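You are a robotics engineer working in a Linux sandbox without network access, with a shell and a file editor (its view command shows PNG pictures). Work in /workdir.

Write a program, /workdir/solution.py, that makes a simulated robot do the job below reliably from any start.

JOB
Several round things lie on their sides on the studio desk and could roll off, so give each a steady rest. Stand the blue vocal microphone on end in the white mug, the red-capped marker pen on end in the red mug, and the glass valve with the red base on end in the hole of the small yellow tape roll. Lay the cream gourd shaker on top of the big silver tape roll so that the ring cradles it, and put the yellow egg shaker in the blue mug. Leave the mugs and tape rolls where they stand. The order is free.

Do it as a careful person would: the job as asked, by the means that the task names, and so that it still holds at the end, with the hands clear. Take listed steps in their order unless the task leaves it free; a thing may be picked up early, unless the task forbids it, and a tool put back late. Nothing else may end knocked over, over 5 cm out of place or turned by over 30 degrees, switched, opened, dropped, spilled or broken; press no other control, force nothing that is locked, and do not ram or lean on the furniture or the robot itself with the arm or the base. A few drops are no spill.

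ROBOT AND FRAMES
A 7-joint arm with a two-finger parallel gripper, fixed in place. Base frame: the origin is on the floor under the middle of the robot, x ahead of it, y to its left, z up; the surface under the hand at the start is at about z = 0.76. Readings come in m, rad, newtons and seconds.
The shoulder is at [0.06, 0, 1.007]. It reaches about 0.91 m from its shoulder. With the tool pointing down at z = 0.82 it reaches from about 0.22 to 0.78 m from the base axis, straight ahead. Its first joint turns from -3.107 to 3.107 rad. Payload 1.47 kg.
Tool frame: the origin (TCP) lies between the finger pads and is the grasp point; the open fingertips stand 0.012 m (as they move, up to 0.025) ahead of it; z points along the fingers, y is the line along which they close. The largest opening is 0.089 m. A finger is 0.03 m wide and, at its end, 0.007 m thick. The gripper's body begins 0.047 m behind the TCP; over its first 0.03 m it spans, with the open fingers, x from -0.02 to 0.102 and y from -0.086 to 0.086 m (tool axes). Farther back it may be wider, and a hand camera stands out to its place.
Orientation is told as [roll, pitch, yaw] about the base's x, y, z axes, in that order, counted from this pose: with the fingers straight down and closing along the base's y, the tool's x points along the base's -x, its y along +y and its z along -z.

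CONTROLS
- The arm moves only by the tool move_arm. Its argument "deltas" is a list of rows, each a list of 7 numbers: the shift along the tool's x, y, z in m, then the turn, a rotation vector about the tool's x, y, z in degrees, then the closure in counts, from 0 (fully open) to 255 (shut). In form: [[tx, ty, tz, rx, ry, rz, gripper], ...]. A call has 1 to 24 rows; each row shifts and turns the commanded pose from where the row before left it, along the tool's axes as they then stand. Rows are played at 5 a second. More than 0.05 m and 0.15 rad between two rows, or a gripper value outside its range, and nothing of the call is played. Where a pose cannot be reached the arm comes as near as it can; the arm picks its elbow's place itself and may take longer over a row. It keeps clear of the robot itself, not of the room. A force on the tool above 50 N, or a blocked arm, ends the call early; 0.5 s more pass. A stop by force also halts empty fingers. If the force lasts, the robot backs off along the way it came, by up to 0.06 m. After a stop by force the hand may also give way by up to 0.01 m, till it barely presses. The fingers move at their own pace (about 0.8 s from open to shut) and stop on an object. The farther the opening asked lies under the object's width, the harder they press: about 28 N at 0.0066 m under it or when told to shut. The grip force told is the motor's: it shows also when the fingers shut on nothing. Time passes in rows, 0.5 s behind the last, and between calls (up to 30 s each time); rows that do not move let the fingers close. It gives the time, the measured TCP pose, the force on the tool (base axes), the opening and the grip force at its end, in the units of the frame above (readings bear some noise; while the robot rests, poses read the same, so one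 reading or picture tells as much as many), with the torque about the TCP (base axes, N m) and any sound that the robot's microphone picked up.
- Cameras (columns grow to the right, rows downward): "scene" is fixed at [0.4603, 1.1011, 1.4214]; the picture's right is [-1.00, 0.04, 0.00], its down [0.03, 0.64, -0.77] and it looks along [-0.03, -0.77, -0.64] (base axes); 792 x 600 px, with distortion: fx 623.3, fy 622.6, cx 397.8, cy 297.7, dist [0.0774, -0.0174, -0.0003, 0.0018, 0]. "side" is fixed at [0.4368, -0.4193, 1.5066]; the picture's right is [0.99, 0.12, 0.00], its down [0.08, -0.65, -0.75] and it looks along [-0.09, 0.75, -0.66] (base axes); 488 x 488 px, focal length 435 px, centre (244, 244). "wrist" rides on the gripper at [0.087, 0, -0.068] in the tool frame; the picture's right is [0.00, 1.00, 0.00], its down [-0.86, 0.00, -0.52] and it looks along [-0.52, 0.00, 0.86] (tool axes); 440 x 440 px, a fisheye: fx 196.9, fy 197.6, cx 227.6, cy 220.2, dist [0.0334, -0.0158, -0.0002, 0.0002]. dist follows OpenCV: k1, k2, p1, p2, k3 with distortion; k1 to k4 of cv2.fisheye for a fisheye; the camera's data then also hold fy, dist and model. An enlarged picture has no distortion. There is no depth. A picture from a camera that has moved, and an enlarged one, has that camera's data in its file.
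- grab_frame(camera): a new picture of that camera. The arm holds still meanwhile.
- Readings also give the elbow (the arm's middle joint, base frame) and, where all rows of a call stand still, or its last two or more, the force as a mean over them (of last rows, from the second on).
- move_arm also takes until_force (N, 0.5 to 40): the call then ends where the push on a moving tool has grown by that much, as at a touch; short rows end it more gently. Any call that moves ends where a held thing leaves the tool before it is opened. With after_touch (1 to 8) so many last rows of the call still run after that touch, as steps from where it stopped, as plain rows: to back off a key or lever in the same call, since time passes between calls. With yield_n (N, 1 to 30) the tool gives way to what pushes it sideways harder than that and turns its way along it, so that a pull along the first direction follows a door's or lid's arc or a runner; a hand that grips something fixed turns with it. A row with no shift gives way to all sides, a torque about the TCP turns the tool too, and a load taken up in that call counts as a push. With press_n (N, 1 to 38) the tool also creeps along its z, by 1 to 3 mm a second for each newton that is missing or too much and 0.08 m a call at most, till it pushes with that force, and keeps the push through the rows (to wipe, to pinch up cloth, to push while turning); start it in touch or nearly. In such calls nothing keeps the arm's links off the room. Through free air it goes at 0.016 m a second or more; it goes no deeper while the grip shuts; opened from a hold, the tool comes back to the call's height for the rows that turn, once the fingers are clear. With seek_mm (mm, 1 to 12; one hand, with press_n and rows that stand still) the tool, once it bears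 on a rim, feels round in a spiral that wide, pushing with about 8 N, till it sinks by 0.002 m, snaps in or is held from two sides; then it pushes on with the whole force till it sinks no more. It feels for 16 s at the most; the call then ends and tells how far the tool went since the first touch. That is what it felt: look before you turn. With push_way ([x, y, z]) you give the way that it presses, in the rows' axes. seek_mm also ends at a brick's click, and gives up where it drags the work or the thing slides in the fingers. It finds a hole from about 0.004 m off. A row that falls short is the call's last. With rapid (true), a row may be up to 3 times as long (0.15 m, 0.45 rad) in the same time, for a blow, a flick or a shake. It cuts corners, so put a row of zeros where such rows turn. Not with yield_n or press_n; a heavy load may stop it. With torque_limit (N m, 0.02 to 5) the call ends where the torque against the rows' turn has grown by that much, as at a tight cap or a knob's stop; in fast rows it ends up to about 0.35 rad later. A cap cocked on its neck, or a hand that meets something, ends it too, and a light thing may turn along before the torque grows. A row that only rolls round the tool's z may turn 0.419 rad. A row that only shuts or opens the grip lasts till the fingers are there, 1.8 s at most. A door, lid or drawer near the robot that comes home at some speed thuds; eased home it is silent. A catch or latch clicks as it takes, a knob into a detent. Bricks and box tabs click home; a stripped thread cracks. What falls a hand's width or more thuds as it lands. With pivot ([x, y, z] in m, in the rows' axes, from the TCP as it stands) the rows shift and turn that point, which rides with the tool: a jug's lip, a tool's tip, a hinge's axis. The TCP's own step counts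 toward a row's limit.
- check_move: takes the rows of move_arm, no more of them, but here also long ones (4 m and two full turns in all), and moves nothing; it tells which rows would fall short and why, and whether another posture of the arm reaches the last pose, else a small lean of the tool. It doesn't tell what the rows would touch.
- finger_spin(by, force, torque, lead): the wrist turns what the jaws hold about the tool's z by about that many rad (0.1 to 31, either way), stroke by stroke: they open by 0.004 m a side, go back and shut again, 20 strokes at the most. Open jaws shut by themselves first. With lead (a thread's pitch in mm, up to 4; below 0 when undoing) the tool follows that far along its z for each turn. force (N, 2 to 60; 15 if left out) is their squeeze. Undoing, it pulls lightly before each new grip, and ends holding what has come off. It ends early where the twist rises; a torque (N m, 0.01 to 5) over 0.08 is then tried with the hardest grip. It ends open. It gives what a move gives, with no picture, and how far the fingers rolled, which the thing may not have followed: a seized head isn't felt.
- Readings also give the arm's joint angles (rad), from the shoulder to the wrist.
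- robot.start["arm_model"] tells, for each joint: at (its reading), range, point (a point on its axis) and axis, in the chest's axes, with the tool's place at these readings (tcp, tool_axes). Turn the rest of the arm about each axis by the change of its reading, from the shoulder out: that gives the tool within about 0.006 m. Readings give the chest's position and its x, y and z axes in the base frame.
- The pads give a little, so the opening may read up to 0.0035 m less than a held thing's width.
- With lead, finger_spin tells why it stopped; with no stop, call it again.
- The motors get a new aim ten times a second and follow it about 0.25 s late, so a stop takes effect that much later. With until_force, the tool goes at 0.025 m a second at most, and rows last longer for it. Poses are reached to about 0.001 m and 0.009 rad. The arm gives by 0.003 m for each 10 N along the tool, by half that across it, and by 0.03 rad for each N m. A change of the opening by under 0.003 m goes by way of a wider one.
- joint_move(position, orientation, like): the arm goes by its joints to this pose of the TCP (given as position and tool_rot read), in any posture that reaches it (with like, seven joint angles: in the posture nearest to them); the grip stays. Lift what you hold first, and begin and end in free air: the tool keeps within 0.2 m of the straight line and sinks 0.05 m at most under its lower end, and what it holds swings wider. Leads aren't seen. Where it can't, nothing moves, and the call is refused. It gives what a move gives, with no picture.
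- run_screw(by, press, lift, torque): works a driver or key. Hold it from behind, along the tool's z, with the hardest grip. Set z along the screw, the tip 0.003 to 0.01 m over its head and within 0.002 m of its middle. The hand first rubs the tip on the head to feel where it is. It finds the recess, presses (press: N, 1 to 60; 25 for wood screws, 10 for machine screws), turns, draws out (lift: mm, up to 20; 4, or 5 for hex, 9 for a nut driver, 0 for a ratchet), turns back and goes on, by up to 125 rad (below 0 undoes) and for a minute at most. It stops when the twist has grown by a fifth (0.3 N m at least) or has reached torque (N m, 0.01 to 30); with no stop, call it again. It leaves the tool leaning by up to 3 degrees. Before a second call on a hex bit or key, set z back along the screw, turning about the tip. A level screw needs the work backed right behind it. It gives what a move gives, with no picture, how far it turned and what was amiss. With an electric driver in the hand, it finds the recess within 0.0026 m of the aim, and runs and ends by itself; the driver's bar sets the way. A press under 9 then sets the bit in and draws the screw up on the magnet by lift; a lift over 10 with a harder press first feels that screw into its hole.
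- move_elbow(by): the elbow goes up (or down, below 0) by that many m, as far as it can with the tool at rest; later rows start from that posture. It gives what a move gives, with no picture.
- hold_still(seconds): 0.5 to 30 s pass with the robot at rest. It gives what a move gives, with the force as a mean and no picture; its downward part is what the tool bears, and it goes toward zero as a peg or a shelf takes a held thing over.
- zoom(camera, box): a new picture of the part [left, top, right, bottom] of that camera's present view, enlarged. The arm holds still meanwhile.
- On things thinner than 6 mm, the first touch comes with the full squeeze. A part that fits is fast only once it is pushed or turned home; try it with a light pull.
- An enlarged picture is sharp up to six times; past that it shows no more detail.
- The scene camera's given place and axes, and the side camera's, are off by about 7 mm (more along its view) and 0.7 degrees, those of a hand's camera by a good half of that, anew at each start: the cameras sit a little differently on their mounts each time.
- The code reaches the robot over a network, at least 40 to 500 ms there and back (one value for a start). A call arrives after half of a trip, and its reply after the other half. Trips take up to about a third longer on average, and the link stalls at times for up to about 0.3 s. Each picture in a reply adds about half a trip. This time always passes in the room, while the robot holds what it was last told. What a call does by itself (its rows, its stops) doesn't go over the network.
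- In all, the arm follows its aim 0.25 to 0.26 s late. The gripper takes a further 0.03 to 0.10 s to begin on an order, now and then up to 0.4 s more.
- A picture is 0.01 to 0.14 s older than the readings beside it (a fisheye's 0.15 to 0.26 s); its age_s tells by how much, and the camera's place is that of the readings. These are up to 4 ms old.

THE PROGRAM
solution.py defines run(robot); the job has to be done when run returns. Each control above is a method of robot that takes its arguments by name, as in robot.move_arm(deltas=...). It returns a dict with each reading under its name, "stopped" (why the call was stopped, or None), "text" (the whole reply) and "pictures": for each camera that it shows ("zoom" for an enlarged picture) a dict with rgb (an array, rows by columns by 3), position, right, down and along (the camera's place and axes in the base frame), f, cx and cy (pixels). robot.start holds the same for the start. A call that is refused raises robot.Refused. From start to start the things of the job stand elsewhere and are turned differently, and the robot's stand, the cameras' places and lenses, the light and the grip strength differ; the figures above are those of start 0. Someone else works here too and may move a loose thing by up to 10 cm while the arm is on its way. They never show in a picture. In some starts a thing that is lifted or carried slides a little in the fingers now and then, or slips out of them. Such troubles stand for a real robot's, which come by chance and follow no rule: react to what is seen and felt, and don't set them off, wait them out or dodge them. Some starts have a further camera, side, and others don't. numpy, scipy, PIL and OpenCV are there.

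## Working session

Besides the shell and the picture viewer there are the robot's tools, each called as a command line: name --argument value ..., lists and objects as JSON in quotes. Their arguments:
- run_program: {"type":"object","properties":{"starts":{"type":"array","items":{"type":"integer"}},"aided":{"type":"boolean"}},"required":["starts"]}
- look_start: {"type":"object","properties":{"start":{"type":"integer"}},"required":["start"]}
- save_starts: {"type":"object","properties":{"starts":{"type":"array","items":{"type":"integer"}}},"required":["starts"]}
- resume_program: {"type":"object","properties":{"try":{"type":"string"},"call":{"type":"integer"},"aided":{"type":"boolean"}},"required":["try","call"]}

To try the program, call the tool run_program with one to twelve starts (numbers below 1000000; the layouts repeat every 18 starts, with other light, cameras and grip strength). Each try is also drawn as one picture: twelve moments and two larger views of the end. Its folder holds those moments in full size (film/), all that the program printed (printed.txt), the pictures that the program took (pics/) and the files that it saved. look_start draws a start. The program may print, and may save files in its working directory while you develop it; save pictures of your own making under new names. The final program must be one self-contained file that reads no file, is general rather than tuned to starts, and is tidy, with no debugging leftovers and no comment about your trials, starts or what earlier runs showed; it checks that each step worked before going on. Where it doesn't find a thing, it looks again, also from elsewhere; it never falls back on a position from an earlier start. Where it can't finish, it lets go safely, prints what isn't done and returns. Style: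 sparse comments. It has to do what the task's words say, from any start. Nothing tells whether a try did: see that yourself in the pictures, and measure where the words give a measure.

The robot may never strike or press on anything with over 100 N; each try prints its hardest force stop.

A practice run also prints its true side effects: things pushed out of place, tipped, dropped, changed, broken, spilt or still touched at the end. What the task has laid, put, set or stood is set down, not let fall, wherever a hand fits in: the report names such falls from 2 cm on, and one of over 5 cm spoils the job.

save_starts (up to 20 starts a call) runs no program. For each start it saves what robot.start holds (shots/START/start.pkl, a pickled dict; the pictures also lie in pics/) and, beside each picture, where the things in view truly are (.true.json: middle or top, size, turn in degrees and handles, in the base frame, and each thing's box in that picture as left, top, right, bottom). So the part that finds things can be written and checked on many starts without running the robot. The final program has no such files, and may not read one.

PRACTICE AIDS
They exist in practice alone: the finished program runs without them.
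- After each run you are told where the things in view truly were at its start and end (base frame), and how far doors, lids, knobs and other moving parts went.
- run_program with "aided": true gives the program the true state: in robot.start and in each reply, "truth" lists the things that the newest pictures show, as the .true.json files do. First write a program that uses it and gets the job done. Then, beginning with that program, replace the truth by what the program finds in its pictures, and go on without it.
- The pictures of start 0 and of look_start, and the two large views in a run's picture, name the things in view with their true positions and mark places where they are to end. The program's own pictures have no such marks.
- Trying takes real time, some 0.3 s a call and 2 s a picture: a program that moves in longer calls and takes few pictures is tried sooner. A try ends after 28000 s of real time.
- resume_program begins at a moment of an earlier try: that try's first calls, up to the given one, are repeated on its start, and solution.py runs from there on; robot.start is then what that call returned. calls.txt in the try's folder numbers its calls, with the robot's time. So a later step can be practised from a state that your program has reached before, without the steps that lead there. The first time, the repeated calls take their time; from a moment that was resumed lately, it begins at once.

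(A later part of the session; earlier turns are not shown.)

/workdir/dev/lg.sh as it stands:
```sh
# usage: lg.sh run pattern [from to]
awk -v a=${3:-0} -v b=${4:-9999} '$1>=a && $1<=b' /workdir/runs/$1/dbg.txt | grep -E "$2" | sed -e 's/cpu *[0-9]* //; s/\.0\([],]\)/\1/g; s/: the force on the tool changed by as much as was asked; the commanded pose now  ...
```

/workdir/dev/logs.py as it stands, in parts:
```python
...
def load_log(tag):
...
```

```bash
cd /workdir; sh dev/lg.sh 015_start5 . 16 50; for r in 014_start0 014_start1 015_start2 015_start3 015_start5 015_start7 015_start11 015_start13; do echo == $r; sh dev/lg.sh $r 'gauge|picked egg' | cut -c12-150; done
```

```text
 16   51.6s survey {'scene': [-0.2,-1.5,-6.7,4.2,-3.7,-3.5],'wrist': [2.4,2.3,3.6,-1.6,-0.9,-0.4],'side': [-0.3,-0.8,2.1,1.4,-3.3,-3.5]} lamp [410,-600] 
 16   51.6s choose egg final cost0.2 tilt0 pitch0 s-4 w68 [0.4,-0.3,-0,2.7,-0,0.8,-2.4]
 22   70.6s find egg n2 True 0.71 at [357,125] err[-1,0,0] yaw 161/159 elev 0/tilt0 z[0.76,0.803]
 22   70.6s find gourd n2 False 0.53 at [648,-505] err[-0,-3,0] yaw 75/-107 elev -0/tilt0 z[0.76,0.83]
 26   80.5s picked egg w39.8 [4.8,0,16.1]
 27   82.3s   stopped: the held thing left the tool; the commanded pose is now the measured one [1.3,-0.7,1]
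 27   82.3s travel TROUBLE the held thing left the tool; the commanded pose is now the measured one
 27   82.3s carry TROUBLE the held thing left the tool; the commanded pose is now the measured one
 30   89.4s freed
 35   94.0s find egg n3 True 0.87 at [338,134] err[0,1,1] yaw 163/166 elev -0/tilt36 z[0.751,0.812]
 35   94.0s sought ('egg',)
 35   94.0s choose gourd final cost1.4 tilt21 pitch20 s2 w89 [-0.6,1,-0,0.9,-0.3,1,-1.7]
 40  114.7s find gourd n2 False 0.53 at [648,-505] err[-0,-3,0] yaw 75/-107 elev -0/tilt0 z[0.76,0.83]
 43  114.7s find gourd n3 False 0.53 at [648,-505] err[-0,-3,0] yaw 75/-107 elev -0/tilt0 z[0.76,0.83]
 48  122.8s find gourd n3 True 0.52 at [648,-505] err[0,-3,0] yaw 75/-107 elev 0/tilt0 z[0.76,0.83]
 48  122.8s sought ('gourd',)
 48  122.8s choose gourd final cost1.5 tilt21 pitch20 s2 w89 [-0.6,1,-0,0.9,-0.3,1,-1.7]
== 014_start0
 picked egg w45.0 [4.1,0,15.4]
 gauge egg 0.63 [0.67,0.69,0.31] moved [-1.2,0,0.9] 2.1deg err[-0,-0,-2] yaw 60/57 elev 32/tilt30 z[0.879,0.947] w45.0
 gauge gourd 0.30 [0.31,0.32,0.21] moved [2,-0,-2.9] 0.3deg err[-1,-0,3] yaw 144/143 elev -0/tilt0 z[0.84,0.91] w75.5
 gauge gourd 0.29 [0.32,0.28,0.19] moved [-0.4,-0.2,-0.4] 0.3deg err[-0,-1,3] yaw 144/144 elev 0/tilt1 z[0.836,0.908] w75.5
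 gauge gourd 0.31 [0.34,0.29,0.22] moved [-0,0,-0.3] 0.2deg err[-1,-1,3] yaw 144/144 elev -0/tilt1 z[0.836,0.908] w75.5
 gauge gourd 0.32 [0.37,0.29,0.24] moved [0,0,0.2] 0.2deg err[-1,-1,4] yaw 144/144 elev 0/tilt1 z[0.837,0.908] w75.5
 gauge pen 0.44 [0.69,0.29,0.06] moved [-0.5,-0.7,4.6] 3.2deg err[-1,1,1] yaw -160/-155 elev -87/tilt94 z[0.871,1.007] w16.9
 gauge microphone 0.38 [0.33,0.55,0.21] moved [0.1,0.5,1.8] 0.5deg err[4,-0,2] yaw -161/-12 elev 89/tilt87 z[0.869,1.082] w33.5
 gauge valve 0.38 [0.33,0,0.44] moved [-1.3,0.2,0.5] 0.5deg err[-0,1,-4] yaw -32/-47 elev 89/tilt89 z[0.801,0.897] w30.9
== 014_start1
 picked egg w44.5 [3.8,0,14.5]
 gauge egg 0.57 [0.4,0.49,0.88] moved [0.8,-0.9,-1.2] 1.5deg err[-1,1,1] yaw 60/58 elev 20/tilt19 z[0.878,0.941] w44.5
 gauge gourd 0.29 [0.21,0.43,0] moved [1.4,-0.2,1.4] 0.7deg err[-0,0,-0] yaw 108/109 elev -1/tilt5 z[0.837,0.914] w71.3
 gauge microphone 0.24 [0.08,0.48,0] moved [0.6,-0.4,-0.1] 0.2deg err[3,-1,2] yaw 29/-36 elev 89/tilt87 z[0.871,1.085] w34.1
 gauge valve 0.35 [0.39,0,0] moved [-1.7,-0.9,-0.5] 1.2deg err[-1,3,-1] yaw 117/-75 elev 89/tilt90 z[0.799,0.895] w30.2
 gauge pen 0.31 [0.33,0.27,0] moved [-0.5,-1.8,1] 0.4deg err[-1,-2,-1] yaw 55/60 elev 89/tilt91 z[0.874,1.009] w18.5
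== 015_start2
 gauge gourd 0.23 [0.19,0.29,0] moved [1.5,-0.1,-3.9] 1.0deg err[-0,1,3] yaw 108/-71 elev -1/tilt0 z[0.84,0.911] w70.4
 gauge pen 0.49 [0.57,0.68,0.07] moved [1.3,0.8,-0.5] 0.6deg err[1,0,0] yaw -106/-13 elev 89/tilt90 z[0.873,1.008] w20.1
 gauge microphone 0.22 [0.2,0.25] moved [1.1,-0.1,-1.5] 1.2deg err[-1,2,-1] yaw 105/105 elev 1/tilt0 z[0.809,0.858] w33.7
 gauge valve 0.48 [0.39,0.58,0.33] moved [-1.8,0.2,0.6] 1.1deg err[0,1,-1] yaw 98/-84 elev 89/tilt89 z[0.799,0.894] w30.9
== 015_start3
 gauge gourd 0.22 [0.35,0,0.03] moved [0.1,-0.1,-2.4] 0.2deg err[1,1,1] yaw 84/-96 elev -0/tilt1 z[0.839,0.912] w72.7
 gauge pen 0.27 [0.38,0.19,0.12] moved [1.4,0.5,0] 0.0deg err[-1,1,-1] yaw 136/-178 elev -90/tilt90 z[0.873,1.008] w16.9
 gauge microphone 0.25 [0.05,0.53,0] moved [0.8,-0.3,-1.1] 1.1deg err[2,-2,4] yaw 139/-48 elev 89/tilt87 z[0.87,1.084] w33.5
 gauge valve 0.35 [0.28,0.49,0] moved [-2.9,-0.2,2.5] 0.4deg err[0,-0,-4] yaw 106/-60 elev 89/tilt90 z[0.799,0.894] w30.7
 picked egg w43.1 [-3.2,0,17]
 gauge egg 0.53 [0.64,0.14,0.73] moved [-0.4,0.4,1.1] 0.2deg err[1,0,-1] yaw -120/-118 elev -10/tilt19 z[0.876,0.939] w43.1
== 015_start5
 picked egg w39.8 [4.8,0,16.1]
 gauge pen 0.60 [0.56,0.41,0.84] moved [-2.4,0.7,3.1] 1.8deg err[-1,-2,-1] yaw -119/-109 elev 88/tilt89 z[0.874,1.01] w20.1
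 gauge microphone 0.47 [0.55,0.34] moved [0.6,-0,-1.8] 1.6deg err[-1,-0,-1] yaw -178/-178 elev 1/tilt0 z[0.81,0.858] w33.2
 gauge valve 0.54 [0.52,0.56,0] moved [1.8,-0.1,1.7] 1.8deg err[0,1,-4] yaw -98/-96 elev 88/tilt90 z[0.801,0.896] w31.0
 picked egg w44.4 [3.9,0,15.7]
 gauge egg 0.58 [0.68,0.36,0] moved [0.4,-0.3,0.5] 3.1deg err[0,0,-0] yaw 0/5 elev 13/tilt29 z[0.875,0.942] w44.4
 gauge microphone 0.43 [0.44,0.29,0.56] moved [0.9,-0.2,2.2] 1.0deg err[1,-3,1] yaw -82/-69 elev 89/tilt86 z[0.87,1.085] w33.5
== 015_start7
 picked egg w45.8 [4.3,0,16.3]
 gauge egg 0.64 [0.38,0.65,0.93] moved [-0.6,-0.1,-0.3] 0.4deg err[-1,-1,-0] yaw 60/62 elev 22/tilt22 z[0.881,0.942] w45.2
 gauge gourd KEPT [0.11,0.02,0] moved [0,0,0] 0.0deg err[0,2,5] yaw 48/-132 elev 0/tilt14 z[0.827,0.915] w71.0
 gauge pen 0.63 [0.29,0.72,0.8] moved [0.5,0.1,1.4] 0.6deg err[0,-2,1] yaw 125/20 elev -89/tilt90 z[0.873,1.009] w17.0
 gauge microphone 0.49 [0.67,0.25] moved [2.6,0.7,-1.2] 0.1deg err[0,-1,-1] yaw -160/-160 elev 3/tilt0 z[0.81,0.858] w33.6
 gauge valve 0.38 [0.4,0.32] moved [21.9,-0.5,-1.4] 47.5deg err[-17,7,2] yaw 142/158 elev 45/tilt1 z[0.809,0.841] w29.5
 gauge microphone 0.45 [0.25,0.47,0.51] moved [-1.5,0.5,2.9] 0.5deg err[3,-0,1] yaw -101/-24 elev 89/tilt87 z[0.87,1.084] w33.2
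== 015_start11
 picked egg w45.4 [4.6,0,14.9]
 gauge egg 0.67 [0.71,0.68,0.19] moved [-1.6,-0.3,1.5] 1.1deg err[-0,-0,-1] yaw 60/59 elev 19/tilt18 z[0.88,0.938] w45.4
 gauge pen 0.55 [0.46,0.84,0.18] moved [-0.2,0.8,-0.4] 0.2deg err[1,1,-1] yaw 100/7 elev 90/tilt90 z[0.875,1.011] w20.0
 gauge microphone 0.40 [0.41,0.42,0.24] moved [0.6,0.3,-1.8] 1.3deg err[2,-1,1] yaw -37/-24 elev 89/tilt87 z[0.87,1.084] w33.5
 gauge valve 0.47 [0.38,0.54,0.52] moved [-1.8,-0.6,0.4] 0.8deg err[-1,1,-1] yaw 129/-48 elev 89/tilt90 z[0.799,0.894] w30.6
 gauge gourd 0.28 [0.37,0.22,0.15] moved [1.3,0.2,-1] 2.2deg err[0,-0,2] yaw -85/95 elev -2/tilt0 z[0.84,0.911] w76.0
== 015_start13
 picked egg w44.5 [-4.5,-0,16.7]
 gauge egg 0.52 [0.52,0.07,0.66] moved [-2.1,-1,0.6] 7.3deg err[2,-0,0] yaw 24/25 elev 33/tilt26 z[0.88,0.943] w44.5
 gauge microphone 0.40 [0.24,0.22,0.62] moved [-0.5,-0,-0.3] 0.6deg err[2,-3,1] yaw 154/-52 elev 89/tilt87 z[0.87,1.084] w32.2
 gauge valve 0.42 [0.36,0,0.39] moved [-0.9,-0.6,0.2] 0.6deg err[0,0,-4] yaw 81/-73 elev 89/tilt90 z[0.802,0.898] w30.8
 gauge pen 0.45 [0.24,0,0.73] moved [2.4,-0.5,2] 0.4deg err[-0,1,-4] yaw 148/46 elev 90/tilt90 z[0.874,1.009] w17.6
```

```bash
cd /workdir; python dev/calls.py 015_start5 22 30; cat dev/calls.py; grep -v '^ *$' runs/015_start5/printed.txt | head -20; ls runs/015_start5 | head -20; python - <<'E'
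import sys; sys.path.insert(0,'/workdir/dev')
from logs import *
L=load_log('015_start5')
for i in range(22,31):
    r=L[i][2]
    if isinstance(r,dict):
        t=[t for t in r.get('truth',[]) if t['name']=='egg shaker']
        print(i,L[i][0],r.get('clock'),r.get('grip_width'),r.get('gripper_force'),r.get('position'),t and (t[0]['centre'],t[0]['yaw'],t[0].get('tilt')))
print(L[27][2]['text'][:700])
E
```

```text
22 grab_frame scene
23 move_arm 2rows [-0.001, -0.001, -0.0, 0.003, -0.115, -3.403] g59 -> [0.361, 0.124, 0.867] q[0.41, -0.34, -0.02, 2.69, -0.01, 0.79, -2.41] w0.0682 F[-0.1, 0.6, 0.0] 
24 move_arm 14rows [0.0, -0.0, 0.07, 0.0, -0.057, -0.137] g59 -> [0.362, 0.123, 0.798] q[0.41, -0.13, -0.03, 2.75, -0.01, 0.52, -2.43] w0.0682 F[-0.3, 1.2, 0.4] 
25 move_arm 1rows [0, 0, 0, 0, 0, 0] g254 -> [0.362, 0.123, 0.798] q[0.41, -0.13, -0.03, 2.76, -0.0, 0.52, -2.43] w0.0456 F[0.1, -0.2, 0.3] 
26 move_arm 3rows [0.001, 0.0, -0.029, -0.0, -0.115, 0.264] g254 -> [0.362, 0.123, 0.827] q[0.41, -0.23, -0.02, 2.74, -0.01, 0.63, -2.42] w0.0398 F[-0.2, -1.0, 0.2] 
27 joint_move to [0.79, -0.021, 0.923] [0.0, 0.17, -3.14] like [-0.03, 0.89, 0.0, 0.89, 0.01, 1.18, -0.03] -> [0.377, 0.126, 0.833] q[0.4, -0.2, -0.02, 2.69, -0.0, 0.65, -2.36] w0.0 F[1.3, -0.7, 1.0] the held thing left the tool; 
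28 hold_still  -> [0.374, 0.125, 0.831] q[0.4, -0.2, -0.02, 2.69, -0.0, 0.65, -2.37] w0.0 F[-0.2, -0.1, -0.6] 
29 move_arm 1rows [0, 0, 0, 0, 0, 0] g197 -> [0.374, 0.125, 0.831] q[0.4, -0.2, -0.02, 2.69, -0.0, 0.65, -2.37] w0.02 F[0.7, 0.0, 0.1] 
30 move_arm 16rows [0.0, -0.0, -0.08, 0.0, 0.0, 0.0] g197 -> [0.374, 0.124, 0.912] q[0.4, -0.38, -0.02, 2.58, -0.01, 0.94, -2.37] w0.02 F[-0.4, 0.8, 0.8] 
import sys; sys.path.insert(0,'/workdir/dev')
from logs import *
L=load_log(sys.argv[1])
for i in range(int(sys.argv[2]),int(sys.argv[3])+1):
    n,a,r=L[i]; f=lambda v,d=3: np.round(v,d).tolist()
    if n in('grab_frame','zoom'): print(i,n,a.get('camera')); continue
    arg=f"to {f(a['position'])} {f(a['orientation'],2)} like {f(a['like'],2)}" if n=='joint_move' else f"{len(a['deltas'])}rows {f(np.sum(a['deltas'],0)[:6])} g{a['deltas'][-1][6]}" if n=='move_arm' else ''
    print(i,n,arg,'->',r if isinstance(r,str) else f"{f(r['position'])} q{f(r['joint angles'],2)} w{r['grip_width']} F{r['force']} {(r['stopped'] or '')[:30]}")
egg: the held thing left the tool; the commanded pose is now the measured one
gourd: the gourd does not stay put
REFUSED joint_move it found no way there; nothing moved
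microphone: it found no way there; nothing moved
valve: the valve is not seen at rest
gourd: the gourd does not stay put
valve: the valve does not stay put
gourd: the gourd does not stay put
CRASH Overdue('526 calls 2402s')
wall 2402s cpu 528s calls 526 rss 234MB
calls.txt
cases.pkl
dbg.txt
film
film.png
log.pkl
pics
printed.txt
prog_used.py
solution.py
22 grab_frame None None None None ([0.358, 0.125, 0.781], -111.0, 0)
23 move_arm 74.1 0.0682 0.1 [0.3612, 0.1239, 0.8669] ([0.358, 0.125, 0.781], -111.0, 0)
24 move_arm 77.5 0.0682 0.1 [0.3619, 0.1233, 0.7975] ([0.358, 0.125, 0.781], -111.0, 0)
25 move_arm 79.2 0.0456 27.2 [0.3618, 0.1233, 0.7976] ([0.358, 0.125, 0.781], -111.0, 1)
26 move_arm 80.5 0.0398 2.2 [0.3615, 0.1232, 0.8266] ([0.352, 0.122, 0.784], -121.0, 34)
27 joint_move 82.3 0.0 22.9 [0.377, 0.1257, 0.833] ([0.338, 0.133, 0.781], -104.0, 36)
28 hold_still 84.4 0.0 22.6 [0.3737, 0.125, 0.8313] ([0.338, 0.133, 0.781], -104.0, 36)
29 move_arm 85.6 0.02 0.0 [0.3737, 0.125, 0.8313] ([0.338, 0.133, 0.781], -104.0, 36)
30 move_arm 89.4 0.02 0.1 [0.3737, 0.1243, 0.912] ([0.338, 0.133, 0.781], -104.0, 36)
clock: 82.3
position: [0.377, 0.1257, 0.833]
tool_rot: [0.005, -0.004, -0.396]
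force: [1.3, -0.7, 1.0]
torque: [-0.04, 0.14, -0.01]
grip_width: 0.0
gripper_force: 22.9
joint angles: [0.398, -0.197, -0.021, 2.688, -0.005, 0.646, -2.363]
elbow: [0.0532, -0.0038, 1.3023]
chest position: [0.0003, 0.0, 1.007]
chest axes: [[1.0, 0.0, -0.0001], [0.0, 1.0, 0.0001], [0.0001, -0.0001, 1.0]]
stopped: the held thing left the tool; the commanded pose is now the measured one
```

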